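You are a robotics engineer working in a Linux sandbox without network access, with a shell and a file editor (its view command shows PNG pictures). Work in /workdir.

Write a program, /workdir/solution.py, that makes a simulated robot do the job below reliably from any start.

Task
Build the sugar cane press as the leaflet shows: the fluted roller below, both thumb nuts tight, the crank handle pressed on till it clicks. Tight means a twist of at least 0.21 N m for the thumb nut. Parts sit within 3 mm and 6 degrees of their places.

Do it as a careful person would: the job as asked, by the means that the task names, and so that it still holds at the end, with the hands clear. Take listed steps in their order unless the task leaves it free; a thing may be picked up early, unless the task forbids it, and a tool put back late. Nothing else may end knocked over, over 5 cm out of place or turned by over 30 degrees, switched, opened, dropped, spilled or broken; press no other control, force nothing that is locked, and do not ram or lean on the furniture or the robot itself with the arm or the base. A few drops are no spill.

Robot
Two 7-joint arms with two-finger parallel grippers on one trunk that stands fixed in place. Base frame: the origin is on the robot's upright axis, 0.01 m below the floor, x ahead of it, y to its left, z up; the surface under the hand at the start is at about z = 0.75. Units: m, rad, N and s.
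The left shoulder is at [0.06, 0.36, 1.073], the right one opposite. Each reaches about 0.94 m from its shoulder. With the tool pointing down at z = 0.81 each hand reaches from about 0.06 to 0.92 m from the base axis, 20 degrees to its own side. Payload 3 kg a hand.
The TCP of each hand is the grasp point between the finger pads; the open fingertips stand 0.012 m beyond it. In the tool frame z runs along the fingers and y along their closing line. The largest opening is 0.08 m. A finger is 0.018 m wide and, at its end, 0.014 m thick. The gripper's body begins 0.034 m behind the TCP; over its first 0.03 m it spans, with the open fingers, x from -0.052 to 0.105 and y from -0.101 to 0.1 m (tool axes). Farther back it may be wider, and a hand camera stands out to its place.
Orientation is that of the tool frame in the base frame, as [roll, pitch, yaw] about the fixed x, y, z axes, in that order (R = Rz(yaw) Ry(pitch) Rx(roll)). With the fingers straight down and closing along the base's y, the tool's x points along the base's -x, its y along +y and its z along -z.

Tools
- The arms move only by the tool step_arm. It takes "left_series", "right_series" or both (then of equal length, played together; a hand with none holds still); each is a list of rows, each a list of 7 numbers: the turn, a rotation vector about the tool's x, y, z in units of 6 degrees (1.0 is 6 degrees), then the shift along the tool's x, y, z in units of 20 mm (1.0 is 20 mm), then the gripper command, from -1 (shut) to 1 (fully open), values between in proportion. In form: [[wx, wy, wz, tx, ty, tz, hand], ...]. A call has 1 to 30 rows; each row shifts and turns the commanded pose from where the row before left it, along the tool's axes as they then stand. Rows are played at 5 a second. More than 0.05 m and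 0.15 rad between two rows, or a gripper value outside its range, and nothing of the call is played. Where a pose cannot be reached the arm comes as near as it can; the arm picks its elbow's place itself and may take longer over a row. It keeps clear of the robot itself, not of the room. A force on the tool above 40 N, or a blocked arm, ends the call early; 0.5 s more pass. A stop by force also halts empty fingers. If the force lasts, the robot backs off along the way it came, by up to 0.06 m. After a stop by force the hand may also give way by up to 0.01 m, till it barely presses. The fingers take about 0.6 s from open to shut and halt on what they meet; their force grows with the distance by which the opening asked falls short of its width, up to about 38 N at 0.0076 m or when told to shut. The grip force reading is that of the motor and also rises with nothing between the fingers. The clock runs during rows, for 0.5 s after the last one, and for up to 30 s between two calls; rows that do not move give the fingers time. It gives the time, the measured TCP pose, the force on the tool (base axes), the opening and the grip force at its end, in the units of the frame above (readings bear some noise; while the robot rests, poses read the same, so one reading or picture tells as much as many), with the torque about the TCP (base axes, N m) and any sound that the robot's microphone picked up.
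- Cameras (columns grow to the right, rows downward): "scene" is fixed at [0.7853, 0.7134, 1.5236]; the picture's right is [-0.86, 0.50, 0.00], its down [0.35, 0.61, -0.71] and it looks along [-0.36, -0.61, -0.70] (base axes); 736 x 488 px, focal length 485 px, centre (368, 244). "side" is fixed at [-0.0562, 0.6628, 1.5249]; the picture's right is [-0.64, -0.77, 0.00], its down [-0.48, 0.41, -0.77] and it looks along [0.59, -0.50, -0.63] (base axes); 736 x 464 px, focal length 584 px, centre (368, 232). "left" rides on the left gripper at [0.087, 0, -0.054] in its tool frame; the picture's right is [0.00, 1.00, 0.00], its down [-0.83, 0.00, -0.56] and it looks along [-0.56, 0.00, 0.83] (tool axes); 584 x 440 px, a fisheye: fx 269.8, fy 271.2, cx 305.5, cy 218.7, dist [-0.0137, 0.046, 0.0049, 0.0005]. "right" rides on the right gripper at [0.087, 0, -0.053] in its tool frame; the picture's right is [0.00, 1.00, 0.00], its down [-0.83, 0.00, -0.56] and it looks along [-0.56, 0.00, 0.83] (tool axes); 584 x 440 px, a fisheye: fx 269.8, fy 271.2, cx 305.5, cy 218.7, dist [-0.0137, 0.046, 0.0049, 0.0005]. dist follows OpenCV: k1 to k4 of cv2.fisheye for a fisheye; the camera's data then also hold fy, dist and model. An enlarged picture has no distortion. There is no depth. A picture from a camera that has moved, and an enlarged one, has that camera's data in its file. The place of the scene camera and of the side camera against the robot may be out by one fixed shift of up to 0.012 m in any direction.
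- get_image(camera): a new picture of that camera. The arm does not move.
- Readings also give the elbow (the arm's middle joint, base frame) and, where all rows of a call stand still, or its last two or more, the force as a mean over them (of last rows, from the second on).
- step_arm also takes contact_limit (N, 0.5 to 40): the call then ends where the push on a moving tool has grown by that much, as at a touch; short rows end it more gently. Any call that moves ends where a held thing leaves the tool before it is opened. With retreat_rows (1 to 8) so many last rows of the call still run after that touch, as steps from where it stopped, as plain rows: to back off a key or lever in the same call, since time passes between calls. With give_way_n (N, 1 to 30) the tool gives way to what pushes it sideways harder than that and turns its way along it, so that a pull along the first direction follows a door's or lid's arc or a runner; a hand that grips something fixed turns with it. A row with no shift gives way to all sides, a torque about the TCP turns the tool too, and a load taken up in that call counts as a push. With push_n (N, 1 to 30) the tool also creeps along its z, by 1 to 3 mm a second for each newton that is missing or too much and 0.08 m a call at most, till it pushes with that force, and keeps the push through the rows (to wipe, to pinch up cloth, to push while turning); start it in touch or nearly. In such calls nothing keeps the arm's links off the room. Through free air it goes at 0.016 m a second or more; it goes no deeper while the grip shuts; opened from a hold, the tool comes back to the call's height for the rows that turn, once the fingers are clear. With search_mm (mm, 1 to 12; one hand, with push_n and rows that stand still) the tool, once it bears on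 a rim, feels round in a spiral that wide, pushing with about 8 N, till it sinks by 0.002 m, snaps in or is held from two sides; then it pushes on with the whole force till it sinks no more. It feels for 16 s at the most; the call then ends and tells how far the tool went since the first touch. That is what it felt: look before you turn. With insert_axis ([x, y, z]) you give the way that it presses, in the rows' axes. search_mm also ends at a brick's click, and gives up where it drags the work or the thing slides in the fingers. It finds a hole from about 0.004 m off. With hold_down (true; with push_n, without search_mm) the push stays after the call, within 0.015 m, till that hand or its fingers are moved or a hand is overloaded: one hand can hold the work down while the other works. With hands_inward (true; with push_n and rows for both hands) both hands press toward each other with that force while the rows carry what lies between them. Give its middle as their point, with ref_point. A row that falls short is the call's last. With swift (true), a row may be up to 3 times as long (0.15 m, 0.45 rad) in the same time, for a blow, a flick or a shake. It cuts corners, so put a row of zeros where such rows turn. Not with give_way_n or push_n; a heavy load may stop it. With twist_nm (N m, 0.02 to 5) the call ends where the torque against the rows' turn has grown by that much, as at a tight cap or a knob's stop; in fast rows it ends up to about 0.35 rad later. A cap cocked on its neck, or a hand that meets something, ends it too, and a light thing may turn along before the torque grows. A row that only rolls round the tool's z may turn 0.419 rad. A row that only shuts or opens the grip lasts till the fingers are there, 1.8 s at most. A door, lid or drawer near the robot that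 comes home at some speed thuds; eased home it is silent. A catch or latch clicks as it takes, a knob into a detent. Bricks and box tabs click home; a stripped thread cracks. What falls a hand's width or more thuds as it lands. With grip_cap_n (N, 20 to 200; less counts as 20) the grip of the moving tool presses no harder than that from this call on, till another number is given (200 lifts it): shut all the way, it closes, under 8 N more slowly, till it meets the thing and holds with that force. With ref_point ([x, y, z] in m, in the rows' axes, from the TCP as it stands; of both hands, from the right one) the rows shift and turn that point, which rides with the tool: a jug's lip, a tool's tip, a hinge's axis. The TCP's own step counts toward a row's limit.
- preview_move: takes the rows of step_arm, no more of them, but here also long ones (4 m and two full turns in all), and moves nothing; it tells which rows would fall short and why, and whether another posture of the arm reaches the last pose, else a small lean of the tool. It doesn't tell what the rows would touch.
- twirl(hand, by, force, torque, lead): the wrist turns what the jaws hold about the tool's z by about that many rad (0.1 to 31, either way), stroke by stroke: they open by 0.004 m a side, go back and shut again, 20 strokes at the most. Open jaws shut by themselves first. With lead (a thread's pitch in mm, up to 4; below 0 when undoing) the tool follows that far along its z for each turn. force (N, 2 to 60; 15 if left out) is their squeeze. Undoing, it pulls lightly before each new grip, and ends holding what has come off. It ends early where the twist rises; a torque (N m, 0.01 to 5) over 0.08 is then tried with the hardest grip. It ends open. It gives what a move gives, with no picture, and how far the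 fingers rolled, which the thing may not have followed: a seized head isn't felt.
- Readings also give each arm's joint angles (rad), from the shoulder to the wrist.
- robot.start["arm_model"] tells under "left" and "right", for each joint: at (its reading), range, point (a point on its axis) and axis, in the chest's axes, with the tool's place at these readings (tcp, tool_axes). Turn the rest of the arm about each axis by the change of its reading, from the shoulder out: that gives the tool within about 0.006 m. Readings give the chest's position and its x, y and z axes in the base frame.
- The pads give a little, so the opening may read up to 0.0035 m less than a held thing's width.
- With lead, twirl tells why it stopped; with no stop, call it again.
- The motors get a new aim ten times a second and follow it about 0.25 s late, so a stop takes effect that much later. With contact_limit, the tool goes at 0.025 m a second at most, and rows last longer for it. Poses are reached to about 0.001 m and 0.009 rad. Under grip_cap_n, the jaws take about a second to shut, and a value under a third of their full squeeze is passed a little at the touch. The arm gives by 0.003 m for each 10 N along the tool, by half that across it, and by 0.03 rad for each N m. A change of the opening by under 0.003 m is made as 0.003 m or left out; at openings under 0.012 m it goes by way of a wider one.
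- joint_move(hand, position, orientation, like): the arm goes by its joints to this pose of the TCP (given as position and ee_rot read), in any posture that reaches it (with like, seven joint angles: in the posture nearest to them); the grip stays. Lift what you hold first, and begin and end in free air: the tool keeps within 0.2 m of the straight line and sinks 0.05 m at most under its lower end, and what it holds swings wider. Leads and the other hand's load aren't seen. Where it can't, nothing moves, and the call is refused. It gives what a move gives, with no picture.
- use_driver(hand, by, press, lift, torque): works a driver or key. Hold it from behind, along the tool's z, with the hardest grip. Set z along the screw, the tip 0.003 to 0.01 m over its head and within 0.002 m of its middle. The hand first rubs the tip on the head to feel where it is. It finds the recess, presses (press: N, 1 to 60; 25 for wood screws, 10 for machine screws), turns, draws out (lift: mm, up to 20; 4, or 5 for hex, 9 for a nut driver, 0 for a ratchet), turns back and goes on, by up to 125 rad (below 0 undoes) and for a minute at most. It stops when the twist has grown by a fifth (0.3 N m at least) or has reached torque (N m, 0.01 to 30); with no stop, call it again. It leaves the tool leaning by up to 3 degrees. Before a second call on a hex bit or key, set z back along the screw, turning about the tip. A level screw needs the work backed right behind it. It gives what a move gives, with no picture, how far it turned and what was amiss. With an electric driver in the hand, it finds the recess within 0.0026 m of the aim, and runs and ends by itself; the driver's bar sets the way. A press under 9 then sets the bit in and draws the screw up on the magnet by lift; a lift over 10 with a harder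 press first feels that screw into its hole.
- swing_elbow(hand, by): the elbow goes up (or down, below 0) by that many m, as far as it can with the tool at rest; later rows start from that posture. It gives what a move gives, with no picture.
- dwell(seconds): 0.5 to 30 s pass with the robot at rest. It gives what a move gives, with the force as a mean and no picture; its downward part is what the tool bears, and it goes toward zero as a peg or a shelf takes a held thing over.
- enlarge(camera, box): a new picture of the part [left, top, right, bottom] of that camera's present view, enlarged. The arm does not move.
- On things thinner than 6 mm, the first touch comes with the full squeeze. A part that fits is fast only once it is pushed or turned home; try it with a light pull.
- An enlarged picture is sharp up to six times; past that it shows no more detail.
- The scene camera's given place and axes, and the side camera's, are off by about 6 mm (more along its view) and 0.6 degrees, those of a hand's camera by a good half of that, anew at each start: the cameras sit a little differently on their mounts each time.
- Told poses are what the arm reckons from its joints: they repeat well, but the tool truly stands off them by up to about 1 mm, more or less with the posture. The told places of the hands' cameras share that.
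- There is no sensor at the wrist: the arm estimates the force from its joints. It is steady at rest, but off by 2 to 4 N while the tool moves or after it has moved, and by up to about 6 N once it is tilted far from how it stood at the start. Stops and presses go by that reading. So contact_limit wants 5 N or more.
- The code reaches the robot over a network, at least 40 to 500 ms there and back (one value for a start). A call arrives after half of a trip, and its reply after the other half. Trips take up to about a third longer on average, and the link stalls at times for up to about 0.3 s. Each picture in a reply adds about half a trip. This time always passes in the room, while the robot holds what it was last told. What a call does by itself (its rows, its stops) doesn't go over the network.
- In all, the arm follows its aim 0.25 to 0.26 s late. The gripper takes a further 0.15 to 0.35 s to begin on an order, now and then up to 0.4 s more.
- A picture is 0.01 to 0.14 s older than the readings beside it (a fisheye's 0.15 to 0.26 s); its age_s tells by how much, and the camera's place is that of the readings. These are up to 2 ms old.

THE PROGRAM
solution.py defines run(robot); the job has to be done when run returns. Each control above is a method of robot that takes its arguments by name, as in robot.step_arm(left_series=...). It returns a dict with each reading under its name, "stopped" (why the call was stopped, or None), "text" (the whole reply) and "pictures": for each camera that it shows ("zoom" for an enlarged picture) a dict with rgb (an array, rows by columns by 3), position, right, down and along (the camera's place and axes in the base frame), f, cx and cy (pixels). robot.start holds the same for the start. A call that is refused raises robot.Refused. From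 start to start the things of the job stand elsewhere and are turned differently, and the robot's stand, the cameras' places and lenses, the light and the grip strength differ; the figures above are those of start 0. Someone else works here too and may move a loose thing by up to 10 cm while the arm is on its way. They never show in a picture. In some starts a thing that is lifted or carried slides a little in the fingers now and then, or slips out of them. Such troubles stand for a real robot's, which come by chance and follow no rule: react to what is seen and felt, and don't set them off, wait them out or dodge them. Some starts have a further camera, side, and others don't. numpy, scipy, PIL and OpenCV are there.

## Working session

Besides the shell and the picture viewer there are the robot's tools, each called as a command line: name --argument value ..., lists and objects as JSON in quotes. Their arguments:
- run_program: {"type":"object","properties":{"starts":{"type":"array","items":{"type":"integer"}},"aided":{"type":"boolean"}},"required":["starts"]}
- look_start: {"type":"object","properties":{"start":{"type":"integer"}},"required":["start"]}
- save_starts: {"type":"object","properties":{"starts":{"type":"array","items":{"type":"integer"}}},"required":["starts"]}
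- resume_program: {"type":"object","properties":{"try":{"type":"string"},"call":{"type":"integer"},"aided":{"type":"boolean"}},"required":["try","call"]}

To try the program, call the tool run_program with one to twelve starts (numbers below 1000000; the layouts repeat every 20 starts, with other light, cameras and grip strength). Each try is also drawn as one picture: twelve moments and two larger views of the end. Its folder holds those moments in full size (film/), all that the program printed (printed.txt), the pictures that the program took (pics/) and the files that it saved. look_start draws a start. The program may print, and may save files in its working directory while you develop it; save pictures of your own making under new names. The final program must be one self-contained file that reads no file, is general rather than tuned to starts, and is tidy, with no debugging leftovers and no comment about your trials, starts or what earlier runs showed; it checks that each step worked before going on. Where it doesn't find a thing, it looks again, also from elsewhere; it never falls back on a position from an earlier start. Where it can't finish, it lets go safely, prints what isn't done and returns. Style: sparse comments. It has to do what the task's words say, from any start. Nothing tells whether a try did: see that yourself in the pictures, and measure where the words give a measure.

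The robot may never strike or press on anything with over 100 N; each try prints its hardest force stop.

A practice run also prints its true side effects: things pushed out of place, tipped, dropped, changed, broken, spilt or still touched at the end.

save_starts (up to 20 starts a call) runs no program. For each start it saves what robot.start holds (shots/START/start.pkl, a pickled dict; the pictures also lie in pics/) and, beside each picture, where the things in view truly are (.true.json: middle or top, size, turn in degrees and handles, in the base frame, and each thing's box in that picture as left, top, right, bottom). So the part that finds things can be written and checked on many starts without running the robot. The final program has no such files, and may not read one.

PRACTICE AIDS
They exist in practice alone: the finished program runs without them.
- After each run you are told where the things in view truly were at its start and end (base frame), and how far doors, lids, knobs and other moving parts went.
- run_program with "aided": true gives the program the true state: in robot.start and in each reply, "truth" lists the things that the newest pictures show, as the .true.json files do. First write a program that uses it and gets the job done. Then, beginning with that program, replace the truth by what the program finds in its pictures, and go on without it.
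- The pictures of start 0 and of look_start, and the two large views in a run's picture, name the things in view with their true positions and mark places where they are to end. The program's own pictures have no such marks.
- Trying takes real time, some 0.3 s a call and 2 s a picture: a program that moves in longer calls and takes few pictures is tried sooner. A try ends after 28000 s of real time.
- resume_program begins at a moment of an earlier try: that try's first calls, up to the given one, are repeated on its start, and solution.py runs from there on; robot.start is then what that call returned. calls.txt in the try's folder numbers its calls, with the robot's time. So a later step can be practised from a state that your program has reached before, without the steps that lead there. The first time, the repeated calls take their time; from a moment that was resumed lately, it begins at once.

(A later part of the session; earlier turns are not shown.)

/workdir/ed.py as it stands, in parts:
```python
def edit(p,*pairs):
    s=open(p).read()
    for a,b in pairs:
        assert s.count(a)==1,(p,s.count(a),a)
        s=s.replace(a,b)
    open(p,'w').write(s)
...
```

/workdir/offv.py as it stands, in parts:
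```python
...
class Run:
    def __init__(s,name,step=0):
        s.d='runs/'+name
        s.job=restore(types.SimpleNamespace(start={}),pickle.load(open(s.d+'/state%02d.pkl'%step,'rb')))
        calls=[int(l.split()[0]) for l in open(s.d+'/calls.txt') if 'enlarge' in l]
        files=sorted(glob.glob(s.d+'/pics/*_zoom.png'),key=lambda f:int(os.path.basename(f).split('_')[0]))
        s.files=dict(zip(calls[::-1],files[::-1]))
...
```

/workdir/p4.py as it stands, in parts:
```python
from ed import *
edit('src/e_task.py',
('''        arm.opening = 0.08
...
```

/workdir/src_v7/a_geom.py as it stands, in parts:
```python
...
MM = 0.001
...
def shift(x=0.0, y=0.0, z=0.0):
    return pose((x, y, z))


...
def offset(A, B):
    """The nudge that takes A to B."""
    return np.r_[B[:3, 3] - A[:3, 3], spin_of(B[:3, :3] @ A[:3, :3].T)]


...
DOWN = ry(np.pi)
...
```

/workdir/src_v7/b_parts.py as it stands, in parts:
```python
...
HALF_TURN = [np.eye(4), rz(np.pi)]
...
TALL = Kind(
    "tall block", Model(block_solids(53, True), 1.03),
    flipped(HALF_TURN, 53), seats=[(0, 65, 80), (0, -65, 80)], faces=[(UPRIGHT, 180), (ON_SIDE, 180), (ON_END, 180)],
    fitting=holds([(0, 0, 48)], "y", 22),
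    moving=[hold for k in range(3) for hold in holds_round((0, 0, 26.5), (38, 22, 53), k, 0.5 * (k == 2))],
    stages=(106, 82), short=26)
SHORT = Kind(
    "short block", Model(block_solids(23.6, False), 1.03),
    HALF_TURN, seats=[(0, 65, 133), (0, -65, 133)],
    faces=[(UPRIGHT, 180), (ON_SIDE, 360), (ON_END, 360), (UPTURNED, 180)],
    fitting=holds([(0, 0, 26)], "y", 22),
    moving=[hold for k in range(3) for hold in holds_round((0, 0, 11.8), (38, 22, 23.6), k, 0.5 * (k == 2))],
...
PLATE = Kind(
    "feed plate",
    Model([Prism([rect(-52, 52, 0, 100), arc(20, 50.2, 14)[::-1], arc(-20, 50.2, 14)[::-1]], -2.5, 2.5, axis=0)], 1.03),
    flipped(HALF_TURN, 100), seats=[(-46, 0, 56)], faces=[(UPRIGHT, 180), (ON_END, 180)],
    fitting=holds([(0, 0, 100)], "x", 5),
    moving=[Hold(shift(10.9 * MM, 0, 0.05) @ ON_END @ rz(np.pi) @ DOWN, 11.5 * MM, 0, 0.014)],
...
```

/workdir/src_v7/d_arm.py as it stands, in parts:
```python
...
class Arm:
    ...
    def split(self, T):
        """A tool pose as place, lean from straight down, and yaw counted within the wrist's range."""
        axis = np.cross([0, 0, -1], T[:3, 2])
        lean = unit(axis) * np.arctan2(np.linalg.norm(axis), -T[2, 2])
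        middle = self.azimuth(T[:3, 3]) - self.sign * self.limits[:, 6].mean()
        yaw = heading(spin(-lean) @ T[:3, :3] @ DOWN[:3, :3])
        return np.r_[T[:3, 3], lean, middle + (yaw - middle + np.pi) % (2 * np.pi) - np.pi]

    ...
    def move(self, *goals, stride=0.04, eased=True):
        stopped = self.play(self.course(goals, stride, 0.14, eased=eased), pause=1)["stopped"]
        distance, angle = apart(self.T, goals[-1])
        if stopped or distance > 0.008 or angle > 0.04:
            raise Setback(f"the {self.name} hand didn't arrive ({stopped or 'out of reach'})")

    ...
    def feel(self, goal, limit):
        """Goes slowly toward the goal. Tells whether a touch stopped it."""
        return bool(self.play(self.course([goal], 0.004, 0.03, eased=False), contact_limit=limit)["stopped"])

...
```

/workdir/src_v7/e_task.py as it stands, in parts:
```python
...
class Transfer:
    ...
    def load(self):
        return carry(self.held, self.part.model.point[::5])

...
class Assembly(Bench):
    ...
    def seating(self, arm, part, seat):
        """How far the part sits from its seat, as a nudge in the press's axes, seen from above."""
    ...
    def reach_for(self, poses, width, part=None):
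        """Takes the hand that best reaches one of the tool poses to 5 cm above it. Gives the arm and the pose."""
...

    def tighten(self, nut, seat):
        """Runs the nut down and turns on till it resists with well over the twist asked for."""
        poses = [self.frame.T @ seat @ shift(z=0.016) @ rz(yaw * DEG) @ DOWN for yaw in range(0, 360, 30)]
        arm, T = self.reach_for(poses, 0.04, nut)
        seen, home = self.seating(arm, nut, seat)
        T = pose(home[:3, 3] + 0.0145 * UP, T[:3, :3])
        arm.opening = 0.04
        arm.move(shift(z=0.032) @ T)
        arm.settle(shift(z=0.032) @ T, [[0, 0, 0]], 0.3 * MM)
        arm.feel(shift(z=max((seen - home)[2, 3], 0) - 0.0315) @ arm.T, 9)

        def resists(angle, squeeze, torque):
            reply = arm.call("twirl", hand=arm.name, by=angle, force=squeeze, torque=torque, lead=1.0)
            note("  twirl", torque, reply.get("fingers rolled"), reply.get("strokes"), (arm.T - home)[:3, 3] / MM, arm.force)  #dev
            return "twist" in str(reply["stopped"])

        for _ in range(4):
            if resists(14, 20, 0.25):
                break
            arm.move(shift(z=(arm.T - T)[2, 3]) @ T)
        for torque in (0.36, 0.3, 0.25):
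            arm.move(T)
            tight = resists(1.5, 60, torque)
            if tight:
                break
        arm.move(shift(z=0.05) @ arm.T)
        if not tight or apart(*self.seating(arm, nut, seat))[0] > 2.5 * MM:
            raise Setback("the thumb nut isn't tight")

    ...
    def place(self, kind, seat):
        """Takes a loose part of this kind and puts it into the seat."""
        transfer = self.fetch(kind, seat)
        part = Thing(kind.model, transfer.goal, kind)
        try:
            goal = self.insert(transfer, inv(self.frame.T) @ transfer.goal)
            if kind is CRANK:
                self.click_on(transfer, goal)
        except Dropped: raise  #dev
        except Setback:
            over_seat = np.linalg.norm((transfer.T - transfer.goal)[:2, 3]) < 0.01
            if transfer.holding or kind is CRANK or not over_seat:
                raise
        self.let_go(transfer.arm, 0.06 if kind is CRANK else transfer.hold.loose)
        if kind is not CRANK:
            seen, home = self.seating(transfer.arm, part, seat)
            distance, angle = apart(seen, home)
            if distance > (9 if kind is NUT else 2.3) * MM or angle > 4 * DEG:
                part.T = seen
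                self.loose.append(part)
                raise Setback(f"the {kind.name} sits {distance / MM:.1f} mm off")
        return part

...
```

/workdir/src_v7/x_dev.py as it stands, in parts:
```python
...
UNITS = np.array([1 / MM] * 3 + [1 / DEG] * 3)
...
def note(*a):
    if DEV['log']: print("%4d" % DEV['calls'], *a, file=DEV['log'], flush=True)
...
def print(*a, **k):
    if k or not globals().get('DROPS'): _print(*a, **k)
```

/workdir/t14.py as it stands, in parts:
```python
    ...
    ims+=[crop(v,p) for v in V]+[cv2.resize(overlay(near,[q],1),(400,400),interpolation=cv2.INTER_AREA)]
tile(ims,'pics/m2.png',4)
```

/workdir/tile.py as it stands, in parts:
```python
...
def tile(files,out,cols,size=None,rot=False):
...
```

run_program --starts '[300,301,302,303,304,305,306,307,308,309]'

```text
start 300: the program ran to its end; ended at 1261 s after 446 calls; force stops 0; side effects: none; picture: runs/038_start300/film.png
truly, at the start (base frame, m): juice pan middle [0.348, 0.279, 0.764], turned 4.0 degrees; fluted roller middle [0.557, -0.274, 0.781], turned -180.0 degrees; smooth roller middle [0.639, -0.247, 0.781], turned -177.0 degrees; tall block middle [0.331, 0.085, 0.776], turned -156.0 degrees; short block middle [0.356, 0.153, 0.761], turned 25.0 degrees; tall block middle [0.438, 0.405, 0.776], turned 157.0 degrees; short block middle [0.528, 0.49, 0.761], turned 61.0 degrees; top bridge middle [0.559, 0.25, 0.763], turned 171.0 degrees; feed plate middle [0.539, 0.38, 0.806], turned -105.0 degrees; thumb nut middle [0.428, -0.368, 0.76], turned -51.0 degrees; thumb nut middle [0.545, -0.143, 0.76], turned -168.0 degrees; crank handle middle [0.415, -0.225, 0.762], turned 25.0 degrees; plate rest middle [0.539, 0.38, 0.762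], turned -105.0 degrees; cane press leaflet middle [0.826, -0.058, 0.882], turned -84.0 degrees; roller rest middle [0.597, -0.252, 0.756], turned -84.0 degrees
truly, at the end (base frame, m): juice pan middle [0.514, 0.007, 0.772], turned 95.0 degrees; fluted roller middle [0.514, -0.011, 0.829], turned -176.0 degrees; smooth roller middle [0.513, 0.006, 0.882], turned 5.0 degrees; tall block middle [0.508, 0.071, 0.856], turned -86.0 degrees; short block middle [0.508, 0.071, 0.894], turned 94.0 degrees; tall block middle [0.518, -0.059, 0.856], turned 94.0 degrees; short block middle [0.519, -0.059, 0.894], turned -85.0 degrees; top bridge middle [0.513, 0.006, 0.92], turned -86.0 degrees; feed plate middle [0.468, 0.002, 0.856], turned 94.0 degrees; thumb nut middle [0.528, 0.073, 0.925], turned 98.0 degrees; thumb nut middle [0.498, -0.06, 0.925], turned -31.0 degrees; crank handle middle [0.524, -0.122, 0.804], turned 5.0 degrees
The press is built.

start 301: the program ran to its end; ended at 1112 s after 415 calls; force stops 1, the hardest at 40 N; side effects: none; picture: runs/038_start301/film.png
truly, at the start (base frame, m): juice pan middle [0.428, 0.194, 0.745], turned -123.0 degrees; fluted roller middle [0.44, -0.473, 0.763], turned 173.0 degrees; smooth roller middle [0.524, -0.457, 0.763], turned 177.0 degrees; tall block middle [0.496, -0.034, 0.758], turned 161.0 degrees; short block middle [0.393, -0.152, 0.743], turned 20.0 degrees; tall block middle [0.348, 0.053, 0.758], turned 178.0 degrees; short block middle [0.428, -0.023, 0.743], turned -120.0 degrees; top bridge middle [0.651, -0.082, 0.744], turned -77.0 degrees; feed plate middle [0.681, 0.129, 0.787], turned -118.0 degrees; thumb nut middle [0.42, -0.094, 0.741], turned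 167.0 degrees; thumb nut middle [0.372, -0.267, 0.741], turned -144.0 degrees; crank handle middle [0.308, -0.542, 0.743], turned -23.0 degrees; plate rest middle [0.681, 0.129, 0.743], turned -118.0 degrees; cane press leaflet middle [0.818, -0.248, 0.864], turned -90.0 degrees
truly, at the end (base frame, m): juice pan middle [0.521, -0.216, 0.753], turned 86.0 degrees; fluted roller middle [0.52, -0.235, 0.811], turned 175.0 degrees; smooth roller middle [0.522, -0.217, 0.864], turned -5.0 degrees; tall block middle [0.528, -0.152, 0.838], turned 85.0 degrees; short block middle [0.516, -0.281, 0.876], turned 85.0 degrees; tall block middle [0.516, -0.281, 0.838], turned 85.0 degrees; short block middle [0.527, -0.152, 0.876], turned -96.0 degrees; top bridge middle [0.523, -0.218, 0.902], turned -95.0 degrees; feed plate middle [0.476, -0.213, 0.838], turned 85.0 degrees; thumb nut middle [0.547, -0.154, 0.907], turned 136.0 degrees; thumb nut middle [0.496, -0.28, 0.907], turned -83.0 degrees; crank handle middle [0.511, -0.346, 0.786], turned -3.0 degrees
The press is built.

start 302: the program ran to its end; ended at 1140 s after 434 calls; force stops 0; side effects: none; picture: runs/038_start302/film.png
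truly, at the start (base frame, m): juice pan middle [0.366, 0.317, 0.754], turned -178.0 degrees; fluted roller middle [0.548, -0.32, 0.772], turned 149.0 degrees; smooth roller middle [0.631, -0.339, 0.772], turned 152.0 degrees; tall block middle [0.33, -0.142, 0.767], turned -152.0 degrees; short block middle [0.312, 0.197, 0.752], turned -113.0 degrees; tall block middle [0.558, 0.046, 0.767], turned -125.0 degrees; short block middle [0.462, 0.067, 0.752], turned -12.0 degrees; top bridge middle [0.439, 0.154, 0.753], turned 22.0 degrees; feed plate middle [0.57, 0.231, 0.796], turned -101.0 degrees; thumb nut middle [0.614, -0.084, 0.75], turned -37.0 degrees; thumb nut middle [0.347, -0.038, 0.75], turned -59.0 degrees; crank handle middle [0.395, -0.334, 0.752], turned -16.0 degrees; plate rest middle [0.57, 0.231, 0.752], turned -101.0 degrees; cane press leaflet middle [0.807, -0.041, 0.873], turned -84.0 degrees; roller rest middle [0.593, -0.322, 0.747], turned -115.0 degrees
truly, at the end (base frame, m): juice pan middle [0.489, -0.101, 0.762], turned 95.0 degrees; fluted roller middle [0.489, -0.119, 0.82], turned -176.0 degrees; smooth roller middle [0.488, -0.101, 0.873], turned -176.0 degrees; tall block middle [0.483, -0.036, 0.847], turned 94.0 degrees; short block middle [0.483, -0.036, 0.885], turned 94.0 degrees; tall block middle [0.493, -0.165, 0.847], turned -86.0 degrees; short block middle [0.493, -0.165, 0.885], turned 94.0 degrees; top bridge middle [0.489, -0.101, 0.911], turned -86.0 degrees; feed plate middle [0.442, -0.105, 0.847], turned -86.0 degrees; thumb nut middle [0.473, -0.167, 0.916], turned 8.0 degrees; thumb nut middle [0.503, -0.034, 0.916], turned -74.0 degrees; crank handle middle [0.497, -0.23, 0.795], turned -176.0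 degrees
The press is built.

start 303: the program ran to its end; ended at 1470 s after 511 calls; force stops 0; side effects: none; picture: runs/038_start303/film.png
truly, at the start (base frame, m): juice pan middle [0.476, 0.138, 0.758], turned 35.0 degrees; fluted roller middle [0.55, -0.503, 0.775], turned 171.0 degrees; smooth roller middle [0.635, -0.49, 0.775], turned 174.0 degrees; tall block middle [0.686, -0.157, 0.77], turned 22.0 degrees; short block middle [0.702, -0.078, 0.755], turned -66.0 degrees; tall block middle [0.538, -0.067, 0.77], turned -168.0 degrees; short block middle [0.476, -0.074, 0.755], turned 49.0 degrees; top bridge middle [0.636, 0.015, 0.757], turned -4.0 degrees; feed plate middle [0.635, 0.182, 0.8], turned -108.0 degrees; thumb nut middle [0.406, -0.086, 0.754], turned -43.0 degrees; thumb nut middle [0.389, -0.362, 0.754], turned 80.0 degrees; crank handle middle [0.434, -0.615, 0.756], turned -41.0 degrees; plate rest middle [0.635, 0.182, 0.756], turned -108.0 degrees; cane press leaflet middle [0.811, -0.384, 0.876], turned -95.0 degrees; roller rest middle [0.593, -0.488, 0.75], turned -93.0 degrees
truly, at the end (base frame, m): juice pan middle [0.53, -0.227, 0.766], turned 86.0 degrees; fluted roller middle [0.528, -0.243, 0.823], turned -4.0 degrees; smooth roller middle [0.529, -0.227, 0.876], turned 176.0 degrees; tall block middle [0.524, -0.292, 0.85], turned -94.0 degrees; short block middle [0.534, -0.162, 0.888], turned -95.0 degrees; tall block middle [0.534, -0.162, 0.85], turned 86.0 degrees; short block middle [0.524, -0.292, 0.888], turned -95.0 degrees; top bridge middle [0.529, -0.227, 0.914], turned -94.0 degrees; feed plate middle [0.483, -0.226, 0.864], turned 87.0 degrees; thumb nut middle [0.554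, -0.163, 0.919], turned -52.0 degrees; thumb nut middle [0.505, -0.29, 0.919], turned -30.0 degrees; crank handle middle [0.434, -0.615, 0.756], turned -41.0 degrees
Trying again: the feed plate sits 16.0 mm off.
Trying again: the feed plate can't be taken as it seems to lie.
Trying again: the feed plate can't be taken as it seems to lie.
Trying again: the feed plate can't be taken as it seems to lie.
Trying again: the feed plate can't be taken as it seems to lie.
Trying again: the feed plate can't be taken as it seems to lie.
Trying again: the feed plate can't be taken as it seems to lie.
Giving up: the feed plate can't be taken as it seems to lie.
Not done: feed plate, crank handle.

start 304: the program ran to its end; ended at 1424 s after 528 calls; force stops 0; side effects: none; picture: runs/038_start304/film.png
truly, at the start (base frame, m): juice pan middle [0.37, 0.241, 0.762], turned 83.0 degrees; fluted roller middle [0.495, -0.385, 0.78], turned 172.0 degrees; smooth roller middle [0.579, -0.369, 0.78], turned 175.0 degrees; tall block middle [0.516, 0.17, 0.775], turned -94.0 degrees; short block middle [0.271, 0.001, 0.76], turned 56.0 degrees; tall block middle [0.386, -0.024, 0.775], turned -36.0 degrees; short block middle [0.338, -0.155, 0.76], turned -133.0 degrees; top bridge middle [0.457, 0.062, 0.761], turned 11.0 degrees; feed plate middle [0.501, 0.249, 0.804], turned -66.0 degrees; thumb nut middle [0.617, -0.258, 0.758], turned -167.0 degrees; thumb nut middle [0.387, -0.282, 0.758], turned 81.0 degrees; crank handle middle [0.398, -0.403, 0.76], turned -4.0 degrees; cane press leaflet middle [0.799, -0.215, 0.881], turned -86.0 degrees; plate rest middle [0.501, 0.249, 0.76], turned -66.0 degrees; roller rest middle [0.537, -0.368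, 0.755], turned -92.0 degrees
truly, at the end (base frame, m): juice pan middle [0.492, -0.132, 0.77], turned 90.0 degrees; fluted roller middle [0.492, -0.15, 0.828], turned -179.0 degrees; smooth roller middle [0.492, -0.132, 0.881], turned 1.0 degrees; tall block middle [0.491, -0.066, 0.855], turned -89.0 degrees; short block middle [0.492, -0.196, 0.893], turned 91.0 degrees; tall block middle [0.493, -0.196, 0.855], turned -89.0 degrees; short block middle [0.491, -0.066, 0.893], turned 91.0 degrees; top bridge middle [0.492, -0.131, 0.919], turned -89.0 degrees; feed plate middle [0.446, -0.131, 0.855], turned -89.0 degrees; thumb nut middle [0.511, -0.066, 0.924], turned -52.0 degrees; thumb nut middle [0.472, -0.196, 0.924], turned 123.0 degrees; crank handle middle [0.492, -0.261, 0.803], turned -180.0 degrees
Trying again: the left hand didn't arrive (stopped in row 21 (left hand): the held thing left the tool; the commanded pose is now the measured one).
Trying again: the right hand didn't arrive (stopped in row 6 (right hand): the held thing left the tool; the commanded pose is now the measured one).
The press is built.

start 305: the program ran to its end; ended at 1254 s after 433 calls; force stops 0; side effects: none; picture: runs/038_start305/film.png
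truly, at the start (base frame, m): juice pan middle [0.477, 0.406, 0.759], turned -147.0 degrees; fluted roller middle [0.452, -0.3, 0.776], turned 175.0 degrees; smooth roller middle [0.535, -0.281, 0.776], turned 178.0 degrees; tall block middle [0.377, 0.202, 0.771], turned -32.0 degrees; short block middle [0.617, 0.033, 0.756], turned 8.0 degrees; tall block middle [0.477, 0.099, 0.771], turned 156.0 degrees; short block middle [0.555, 0.206, 0.756], turned 135.0 degrees; top bridge middle [0.366, -0.064, 0.758], turned 89.0 degrees; feed plate middle [0.672, 0.336, 0.801], turned -53.0 degrees; thumb nut middle [0.35, -0.264, 0.755], turned 22.0 degrees; thumb nut middle [0.599, -0.37, 0.755], turned 119.0 degrees; crank handle middle [0.319, -0.394, 0.757], turned 1.0 degrees; plate rest middle [0.672, 0.336, 0.757], turned -53.0 degrees; roller rest middle [0.493, -0.282, 0.751], turned -89.0 degrees
truly, at the end (base frame, m): juice pan middle [0.498, -0.049, 0.767], turned 87.0 degrees; fluted roller middle [0.498, -0.068, 0.824], turned 177.0 degrees; smooth roller middle [0.498, -0.05, 0.877], turned -3.0 degrees; tall block middle [0.495, -0.115, 0.851], turned -93.0 degrees; short block middle [0.495, -0.115, 0.889], turned -93.0 degrees; tall block middle [0.502, 0.015, 0.851], turned -93.0 degrees; short block middle [0.502, 0.015, 0.889], turned 87.0 degrees; top bridge middle [0.499, -0.05, 0.915], turned 87.0 degrees; feed plate middle [0.453, -0.048, 0.851], turned -93.0 degrees; thumb nut middle [0.475, -0.114, 0.92], turned -109.0 degrees; thumb nut middle [0.522, 0.014, 0.92], turned 146.0 degrees; crank handle middle [0.49, -0.18, 0.799], turned 177.0 degrees
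The press is built.

start 306: the program ran to its end; ended at 1214 s after 478 calls; force stops 0; side effects: none; picture: runs/038_start306/film.png
truly, at the start (base frame, m): juice pan middle [0.392, 0.21, 0.759], turned -106.0 degrees; fluted roller middle [0.397, -0.353, 0.777], turned 170.0 degrees; smooth roller middle [0.482, -0.341, 0.777], turned 173.0 degrees; tall block middle [0.621, -0.222, 0.771], turned -163.0 degrees; short block middle [0.327, 0.33, 0.757], turned -54.0 degrees; tall block middle [0.29, -0.159, 0.771], turned -105.0 degrees; short block middle [0.331, 0.004, 0.757], turned 173.0 degrees; top bridge middle [0.595, 0.039, 0.758], turned -62.0 degrees; feed plate middle [0.653, 0.265, 0.801], turned -104.0 degrees; thumb nut middle [0.605, -0.301, 0.755], turned -135.0 degrees; thumb nut middle [0.436, -0.499, 0.755], turned -77.0 degrees; crank handle middle [0.272, -0.442, 0.757], turned -7.0 degrees; roller rest middle [0.44, -0.339, 0.752], turned -94.0 degrees; cane press leaflet middle [0.786, -0.151, 0.878], turned -90.0 degrees; plate rest middle [0.653, 0.265, 0.757], turned -104.0 degrees
truly, at the end (base frame, m): juice pan middle [0.47, -0.104, 0.767], turned -92.0 degrees; fluted roller middle [0.469, -0.122, 0.824], turned 178.0 degrees; smooth roller middle [0.47, -0.104, 0.878], turned -2.0 degrees; tall block middle [0.467, -0.169, 0.851], turned 88.0 degrees; short block middle [0.472, -0.038, 0.89], turned 88.0 degrees; tall block middle [0.472, -0.039, 0.851], turned 88.0 degrees; short block middle [0.467, -0.169, 0.89], turned 87.0 degrees; top bridge middle [0.471, -0.105, 0.915], turned -92.0 degrees; feed plate middle [0.424, -0.103, 0.851], turned 87.0 degrees; thumb nut middle [0.493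, -0.04, 0.92], turned -142.0 degrees; thumb nut middle [0.447, -0.168, 0.92], turned -156.0 degrees; crank handle middle [0.464, -0.234, 0.799], turned 5.0 degrees
Trying again: the left hand didn't arrive (stopped in row 5 (left hand): the held thing left the tool; the commanded pose is now the measured one).
Trying again: the left hand didn't arrive (out of reach).
The press is built.

start 307: the program ran to its end; ended at 1552 s after 687 calls; force stops 0; side effects: none; picture: runs/038_start307/film.png
truly, at the start (base frame, m): juice pan middle [0.379, 0.14, 0.753], turned 35.0 degrees; fluted roller middle [0.505, -0.412, 0.77], turned 173.0 degrees; smooth roller middle [0.589, -0.395, 0.77], turned 177.0 degrees; tall block middle [0.376, -0.126, 0.765], turned 64.0 degrees; short block middle [0.381, -0.212, 0.75], turned -133.0 degrees; tall block middle [0.598, 0.033, 0.765], turned 16.0 degrees; short block middle [0.391, -0.023, 0.75], turned 9.0 degrees; top bridge middle [0.57, 0.121, 0.752], turned 178.0 degrees; feed plate middle [0.555, 0.228, 0.795], turned -103.0 degrees; thumb nut middle [0.652, -0.141, 0.749], turned 157.0 degrees; thumb nut middle [0.406, -0.512, 0.749], turned -163.0 degrees; crank handle middle [0.363, -0.426, 0.751], turned 20.0 degrees; cane press leaflet middle [0.791, 0.002, 0.871], turned -85.0 degrees; roller rest middle [0.547, -0.394, 0.745], turned -91.0 degrees; plate rest middle [0.555, 0.228, 0.751], turned -103.0 degrees
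truly, at the end (base frame, m): juice pan middle [0.465, 0.143, 0.753], turned -170.0 degrees; fluted roller middle [0.505, -0.412, 0.77], turned 173.0 degrees; smooth roller middle [0.589, -0.395, 0.77], turned 177.0 degrees; tall block middle [0.376, -0.126, 0.765], turned 64.0 degrees; short block middle [0.381, -0.212, 0.75], turned -133.0 degrees; tall block middle [0.598, 0.033, 0.765], turned 16.0 degrees; short block middle [0.393, -0.037, 0.75], turned -11.0 degrees; top bridge middle [0.594, 0.123, 0.752], turned -176.0 degrees; feed plate middle [0.555, 0.228, 0.795], turned -103.0 degrees; thumb nut middle [0.652, -0.141, 0.749], turned 157.0 degrees; thumb nut middle [0.406, -0.512, 0.749], turned -163.0 degrees; crank handle middle [0.363, -0.426, 0.751], turned 20.0 degrees
Trying again: the right hand didn't arrive (stopped in row 29 (right hand): the held thing left the tool; the commanded pose is now the measured one).
Trying again: the juice pan isn't where it was seen.
Trying again: the juice pan isn't where it was seen.
Trying again: no juice pan is in sight.
Trying again: no juice pan is in sight.
Trying again: no juice pan is in sight.
Trying again: no juice pan is in sight.
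Giving up: no juice pan is in sight.
Not done: juice pan, fluted roller, tall block, tall block, smooth roller, short block, short block, top bridge, thumb nut, thumb nut, feed plate, crank handle.

start 308: the program ran to its end; ended at 1431 s after 530 calls; force stops 1, the hardest at 41 N; side effects: none; picture: runs/038_start308/film.png
truly, at the start (base frame, m): juice pan middle [0.409, -0.016, 0.76], turned -31.0 degrees; fluted roller middle [0.595, -0.415, 0.778], turned -159.0 degrees; smooth roller middle [0.662, -0.361, 0.778], turned -156.0 degrees; tall block middle [0.438, 0.3, 0.773], turned 88.0 degrees; short block middle [0.76, 0.089, 0.758], turned 178.0 degrees; tall block middle [0.437, 0.168, 0.773], turned 175.0 degrees; short block middle [0.706, 0.27, 0.758], turned 48.0 degrees; top bridge middle [0.592, 0.119, 0.759], turned 18.0 degrees; feed plate middle [0.566, 0.272, 0.802], turned -91.0 degrees; thumb nut middle [0.598, -0.223, 0.756], turned -39.0 degrees; thumb nut middle [0.407, -0.451, 0.756], turned 5.0 degrees; crank handle middle [0.421, -0.338, 0.758], turned 31.0 degrees; plate rest middle [0.566, 0.272, 0.758], turned -91.0 degrees; palm knob middle [0.451, 0.573, 0.764], turned -88.0 degrees
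truly, at the end (base frame, m): juice pan middle [0.59, -0.112, 0.768], turned -88.0 degrees; fluted roller middle [0.59, -0.13, 0.826], turned -178.0 degrees; smooth roller middle [0.59, -0.111, 0.879], turned 2.0 degrees; tall block middle [0.587, -0.047, 0.853], turned -88.0 degrees; short block middle [0.593, -0.176, 0.891], turned -87.0 degrees; tall block middle [0.592, -0.176, 0.853], turned 92.0 degrees; short block middle [0.587, -0.046, 0.891], turned 92.0 degrees; top bridge middle [0.591, -0.112, 0.917], turned -88.0 degrees; feed plate middle [0.544, -0.114, 0.853], turned -88.0 degrees; thumb nut middle [0.572, -0.177, 0.922], turned 105.0 degrees; thumb nut middle [0.607, -0.046, 0.922], turned 154.0 degrees; crank handle middle [0.595, -0.241, 0.801], turned 3.0 degrees
Trying again: the left hand didn't arrive (stopped in row 4 (left hand): the held thing left the tool; the commanded pose is now the measured one).
Trying again: the short block isn't where it was seen.
Trying again: the right hand didn't arrive (stopped in row 8 (right hand): the force on the tool passed its limit at 41 N (the readings are from after the stop); the commanded pose is now the measured one).
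The press is built.

start 309: the program ran to its end; ended at 1093 s after 410 calls; force stops 0; side effects: none; picture: runs/038_start309/film.png
truly, at the start (base frame, m): juice pan middle [0.495, 0.165, 0.748], turned -23.0 degrees; fluted roller middle [0.729, -0.52, 0.765], turned -162.0 degrees; smooth roller middle [0.799, -0.47, 0.765], turned -159.0 degrees; tall block middle [0.678, 0.229, 0.76], turned -178.0 degrees; short block middle [0.558, -0.062, 0.745], turned -53.0 degrees; tall block middle [0.572, 0.039, 0.76], turned 159.0 degrees; short block middle [0.491, -0.114, 0.745], turned 103.0 degrees; top bridge middle [0.759, 0.015, 0.747], turned -17.0 degrees; feed plate middle [0.63, 0.134, 0.79], turned -61.0 degrees; thumb nut middle [0.51, -0.21, 0.744], turned 78.0 degrees; thumb nut middle [0.594, -0.384, 0.744], turned 164.0 degrees; crank handle middle [0.48, -0.588, 0.746], turned 3.0 degrees; plate rest middle [0.63, 0.134, 0.746], turned -61.0 degrees
truly, at the end (base frame, m): juice pan middle [0.65, -0.225, 0.756], turned 93.0 degrees; fluted roller middle [0.65, -0.244, 0.813], turned -177.0 degrees; smooth roller middle [0.649, -0.225, 0.866], turned 4.0 degrees; tall block middle [0.645, -0.16, 0.84], turned -87.0 degrees; short block middle [0.653, -0.291, 0.878], turned 94.0 degrees; tall block middle [0.653, -0.291, 0.84], turned 93.0 degrees; short block middle [0.646, -0.161, 0.878], turned 94.0 degrees; top bridge middle [0.65, -0.226, 0.904], turned -87.0 degrees; feed plate middle [0.603, -0.228, 0.84], turned -87.0 degrees; thumb nut middle [0.633, -0.292, 0.909], turned 134.0 degrees; thumb nut middle [0.665, -0.16, 0.909], turned -176.0 degrees; crank handle middle [0.656, -0.355, 0.788], turned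 -178.0 degrees
The press is built.
```

```bash
cd /workdir && for s in 303 307; do ls runs/038_start$s; ls runs/038_start$s/film | tr '\n' ' '; ls runs/038_start$s/pics | wc -l; done; cat tile.py; grep -n enlarge runs/038_start303/calls.txt | awk -F'[: ]' '$2>340 && $2<420{printf "%s ", $2}'; echo; grep -vE "step_arm$|enlarge$|preview_move$|joint_move$|twirl$" runs/038_start301/calls.txt | head
```

```text
calls.txt
film
film.png
pics
printed.txt
solution.py
00_0s.png 01_42s.png 02_93s.png 03_128s.png 04_183s.png 05_263s.png 06_365s.png 07_565s.png 08_936s.png 09_1100s.png 10_1300s.png 11_1470s.png 294
calls.txt
film
film.png
pics
printed.txt
solution.py
00_0s.png 01_40s.png 02_95s.png 03_150s.png 04_241s.png 05_348s.png 06_492s.png 07_688s.png 08_990s.png 09_1171s.png 10_1369s.png 11_1552s.png 420
import sys,cv2,numpy as np
def tile(files,out,cols,size=None,rot=False):
    ims=[cv2.imread(f) if isinstance(f,str) else f for f in files]
    if rot: ims=[i[::-1,::-1] for i in ims]
    if size: ims=[cv2.resize(i,(size,int(size*i.shape[0]/i.shape[1])),interpolation=cv2.INTER_AREA) for i in ims]
    h=max(i.shape[0] for i in ims); w=max(i.shape[1] for i in ims)
    rows=(len(ims)+cols-1)//cols
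    M=np.zeros((rows*h,cols*w,3),np.uint8)
    for k,i in enumerate(ims): M[k//cols*h:k//cols*h+i.shape[0],k%cols*w:k%cols*w+i.shape[1]]=i
    cv2.imwrite(out,M)
if __name__=='__main__':
    tile(sys.argv[5:],sys.argv[1],int(sys.argv[2]),int(sys.argv[3]),int(sys.argv[4]))
342 347 349 357 358 361 362 371 377 380 383 386 389 392 395 398 401 404 407 410 413 416 419 
```

View /workdir/runs/038_start307/film.png

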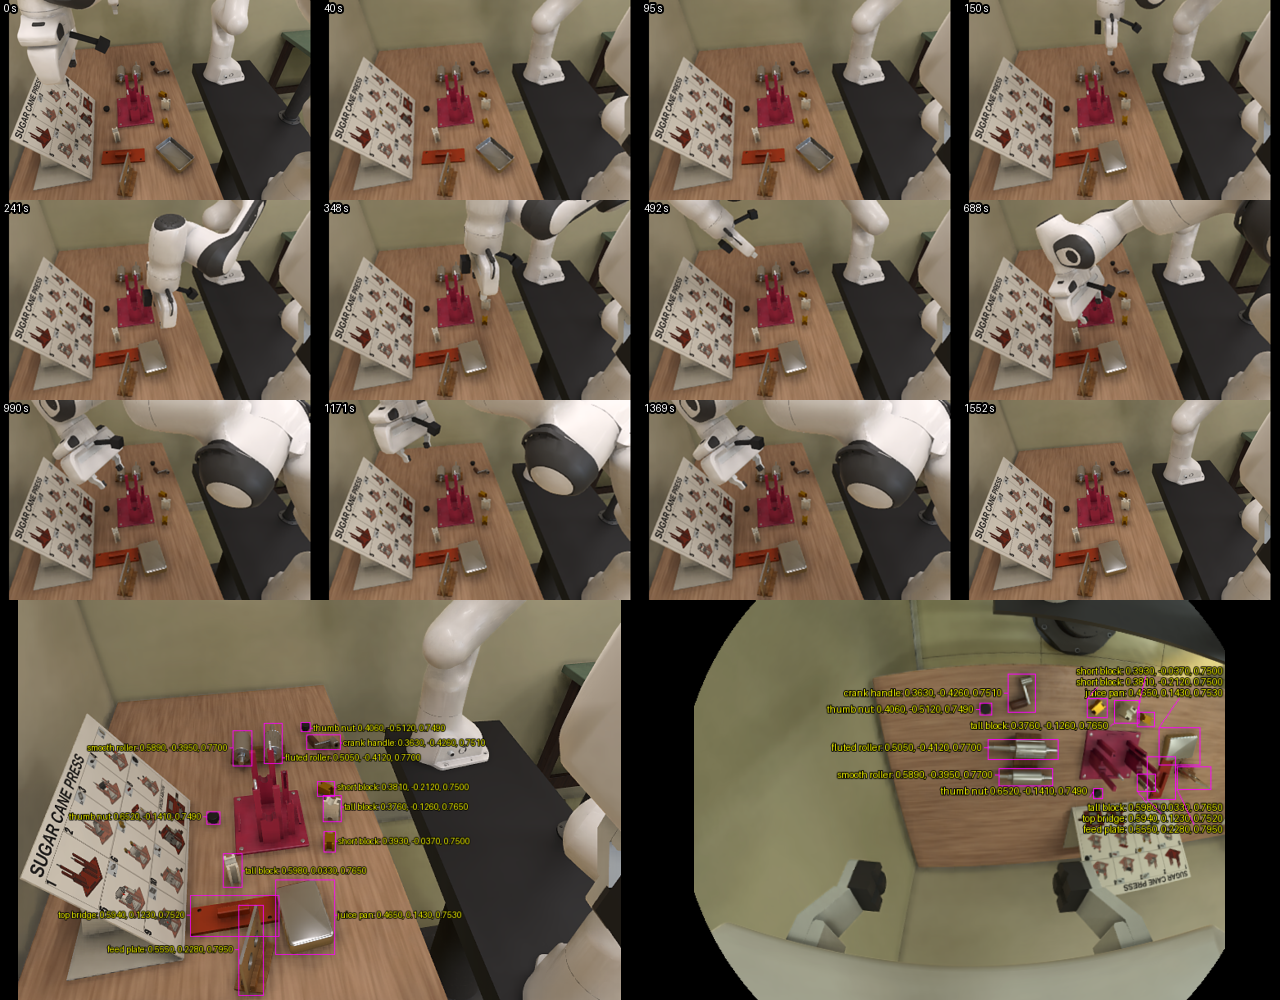

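```bash
cd /workdir && cat > m3.py <<'E'
import sys,glob,os,cv2
from tile import tile
def files(d):
    calls=[int(l.split()[0]) for l in open(d+'/calls.txt') if 'enlarge' in l]
    f=sorted(glob.glob(d+'/pics/*_zoom.png'),key=lambda f:int(os.path.basename(f).split('_')[0]))
    return dict(zip(calls[::-1],f[::-1]))
if __name__=='__main__':
    ims=[]
    for a in sys.argv[2:]:
        s,c=a.split('@'); F=files('runs/%s_start%s'%(sys.argv[1],s)); k=[x for x in sorted(F) if x>=int(c)][0]
        im=cv2.imread(F[k])[::-1,::-1]
        sc=400/max(im.shape[:2]); im=cv2.resize(im,None,fx=sc,fy=sc,interpolation=cv2.INTER_AREA)
        cv2.putText(im,'%s@%d'%(s,k),(4,16),0,0.55,(255,255,0),2); ims.append(im)
    tile(ims,'pics/m2.png',3)
E
awk '$1>=345 && $1<=425{printf "%s:%s:%s ", $1,$2,substr($4,1,4)}' runs/038_start303/calls.txt; python3 - <<'E'
import json,glob
for f in glob.glob('shots/0/pics/*.true.json')[:1]+glob.glob('shots/0/*.true.json')[:1]:
    d=json.load(open(f))
    for t in (d if isinstance(d,list) else d.get('things',d)):
        if 'pan' in str(t): print(t)
E
```

```text
345:960.8:prev 346:965.5:step 347:965.6:enla 348:968.4:step 349:968.5:enla 350:970.5:step 351:972.0:step 352:974.8:step 353:976.4:step 354:977.0:prev 355:983.6:step 356:987.8:step 357:988.0:enla 358:988.2:enla 359:990.1:step 360:991.5:step 361:991.6:enla 362:991.8:enla 363:993.8:step 364:995.2:step 365:996.6:step 366:998.1:step 367:1000.2:step 368:1001.6:step 369:1003.2:step 370:1004.8:step 371:1004.9:enla 372:1006.5:step 373:1008.4:step 374:1012.3:join 375:1016.2:prev 376:1020.3:step 377:1020.4:enla 378:1020.8:prev 379:1023.8:step 380:1024.0:enla 381:1024.3:prev 382:1028.2:step 383:1028.3:enla 384:1042.1:prev 385:1045.6:step 386:1045.7:enla 387:1046.1:prev 388:1049.5:step 389:1049.7:enla 390:1050.0:prev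 391:1054.3:step 392:1054.4:enla 393:1070.1:prev 394:1073.5:step 395:1073.7:enla 396:1074.0:prev 397:1077.5:step 398:1077.6:enla 399:1077.9:prev 400:1082.2:step 401:1082.3:enla 402:1096.2:prev 403:1099.7:step 404:1099.8:enla 405:1100.2:prev 406:1103.7:step 407:1103.8:enla 408:1104.2:prev 409:1108.4:step 410:1108.5:enla 411:1138.8:prev 412:1142.2:step 413:1142.3:enla 414:1142.8:prev 415:1146.2:step 416:1146.3:enla 417:1146.7:prev 418:1150.9:step 419:1151.1:enla 420:1166.4:prev 421:1169.8:step 422:1169.9:enla 423:1170.3:prev 424:1173.3:step 425:1173.5:enla {'name': 'juice pan', 'centre': [0.348, 0.279, 0.764], 'size': [0.082, 0.13, 0.028], 'yaw': 4.0, 'tilt': 0, 'foot_top_z': [0.75, 0.778], 'box': [345, 338, 436, 422]}
```

```bash
cd /workdir && python3 m3.py 038 303@362 303@371 303@395 303@398 303@401 307@100
```

```text
(no output)
```

View /workdir/pics/m2.png

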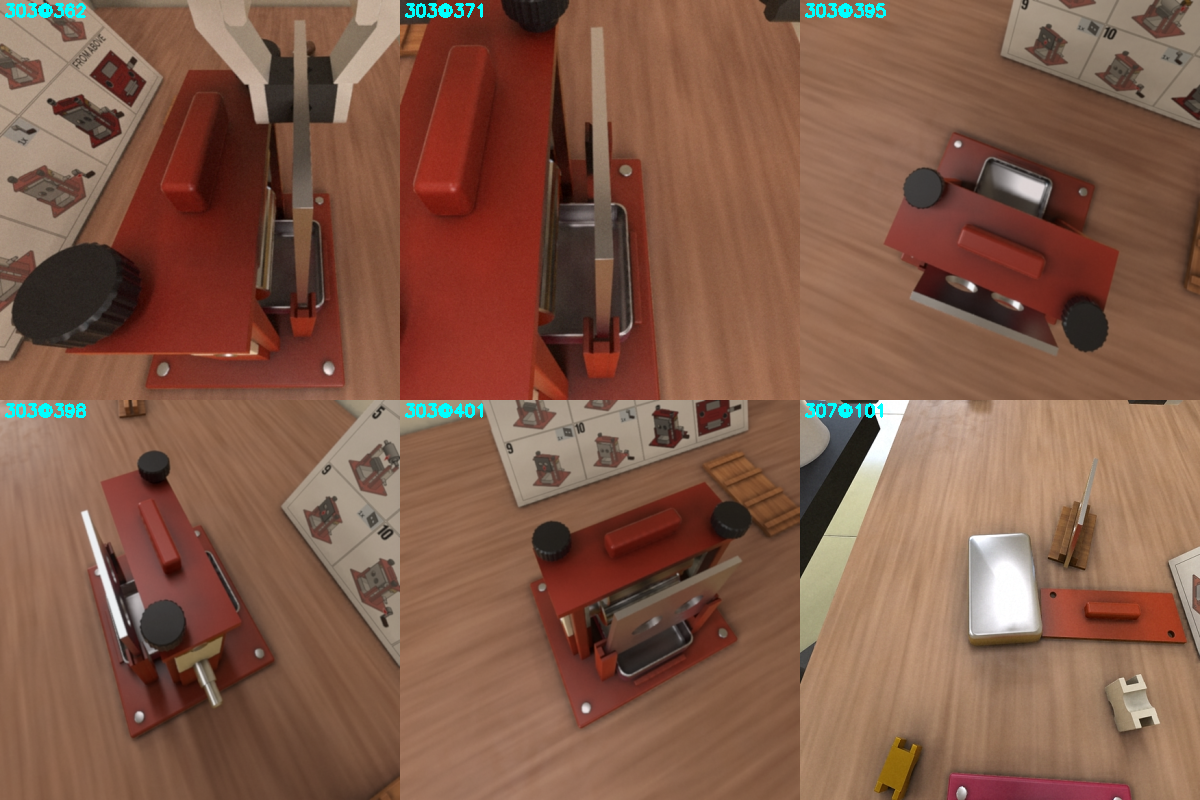

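```bash
cd /workdir && python3 - <<'E'
from m3 import *
F=files('runs/038_start303'); ims=[]
for k,(u,v) in ((401,(0.62,0.55)),(398,(0.33,0.55))):
    im=cv2.imread(F[k])[::-1,::-1]; h,w=im.shape[:2]; r=int(0.25*w)
    c=im[int(v*h)-r:int(v*h)+r,max(0,int(u*w)-r):int(u*w)+r]; ims.append(cv2.resize(c,(600,600),interpolation=cv2.INTER_CUBIC))
tile(ims,'pics/m2.png',2)
E
grep -h -A14 "STEP 10" runs/03[56]_*/log.txt | grep -E "lowered" | sed -E 's/ +/ /g' | cut -c1-110
```

```text
 393 lowered [-0.2 -0.1 25. -0.2 0.2 0.3] [-0.6 1.4 3.6] wanted 26
 374 lowered [ 0.1 -0.2 25.2 -0.2 -0.2 0. ] [0.1 0.6 1. ] wanted 25
 386 lowered [ 0.6 0.5 23.8 0.2 0. 0.1] [-0.1 -0.7 -5.8] wanted 24
 367 lowered [-0.2 -0.4 23.7 0.1 0.2 0. ] [ 0.1 0.2 -2.4] wanted 24
 391 lowered [ 0.1 -0.5 23.4 0. 0. -0.2] [0.6 1.9 0.1] wanted 24
 395 lowered [ 0.1 -0.1 23.6 0. -0.3 -0.1] [ 1.4 0.2 -2. ] wanted 23
 377 lowered [ 0.6 -0.1 24.7 0. -0.3 0. ] [ 0.8 -2.1 -1. ] wanted 24
 379 lowered [ 0.1 0.6 22.7 0.2 -0.1 -0. ] [-0.3 -0.7 -0.9] wanted 23
 415 lowered [ 0.2 0.4 23.7 0. 0.1 -0. ] [ 0.2 1.6 -1.2] wanted 24
 400 lowered [-0.3 -0.3 22.1 0.2 0.1 0.2] [-1.4 -1.7 -1.9] wanted 23
 381 lowered [ 0.4 0.1 24.1 0. -0.3 0.2] [-1.6 0.5 -0.3] wanted 24
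 409 lowered [ 0.1 -0.2 24.3 -0.3 -0.2 0.1] [ 0. -0.9 -0.1] wanted 24
 398 lowered [-0.4 -0.4 25. -0. 0.1 0.1] [ 3.2 -0.4 -0.1] wanted 25
 359 lowered [-0. -0.3 24.4 -0. 0. -0.1] [ 0.6 -0.7 -2.2] wanted 24
 382 lowered [-0.1 -0.4 23.4 -0. 0.1 -0.3] [-2.1 -0.6 -0.9] wanted 24
 371 lowered [ 0.5 -0.3 22.3 -0. 0.2 0. ] [ 0.4 -0.3 -0.9] wanted 23
 375 lowered [-0. 0.1 24.5 0. 0.1 -0. ] [ 0.3 0.6 -1.2] wanted 25
 505 lowered [ 0.3 -0.3 23.5 -0.1 -0.3 -0. ] [ 0.4 -1.7 -1.3] wanted 24
 411 lowered [-0.7 0.6 23.8 -0.1 0.1 0.2] [-0.9 -2.3 0.1] wanted 24
 411 lowered [ 0. 0.2 23.2 0.2 0.1 -0.1] [ 0.3 0.8 -1. ] wanted 23
```

View /workdir/pics/m2.png

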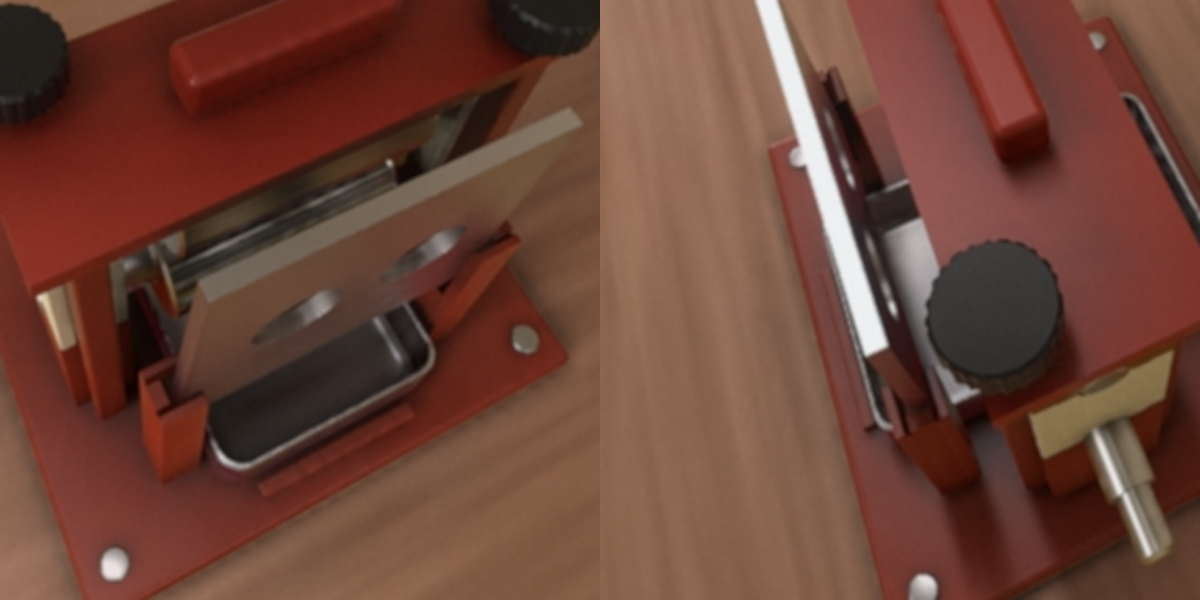

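```bash
cd /workdir && cat > /tmp/e3.py <<'E'
from ed import *
edit('src/e_task.py',
 ("""    def tighten(self, nut, seat):
""","""    def press_home(self, part):
        \"\"\"Pushes a part that has caught in its guides down with the fingertips. Gives the arm.\"\"\"
        _, half_length, top = part.model.point.max(0)
        poses = [part.T @ shift(z=top + 0.016) @ S @ DOWN for S in HALF_TURN]
        arm, T = self.reach_for(poses, max(2 * half_length - 0.04, 0), part)
        arm.feel(shift(z=-0.006) @ T, 15)
        note("  pressed", offset(T, arm.T) * UNITS, arm.force)  #dev
        arm.move(shift(z=0.05) @ T)
        return arm

    def tighten(self, nut, seat):
"""),
 ("""            seen, home = self.seating(transfer.arm, part, seat)
""","""            seen, home = self.seating(transfer.arm, part, seat)
            if kind in (TALL, SHORT, PLATE) and 2 * MM < (seen - home)[2, 3] < kind.short + 4 * MM:
                seen, home = self.seating(self.press_home(part), part, seat)
"""))
E
PYTHONPATH=. python3 /tmp/e3.py && python3 mk.py 12
```

```text
(no output)
```

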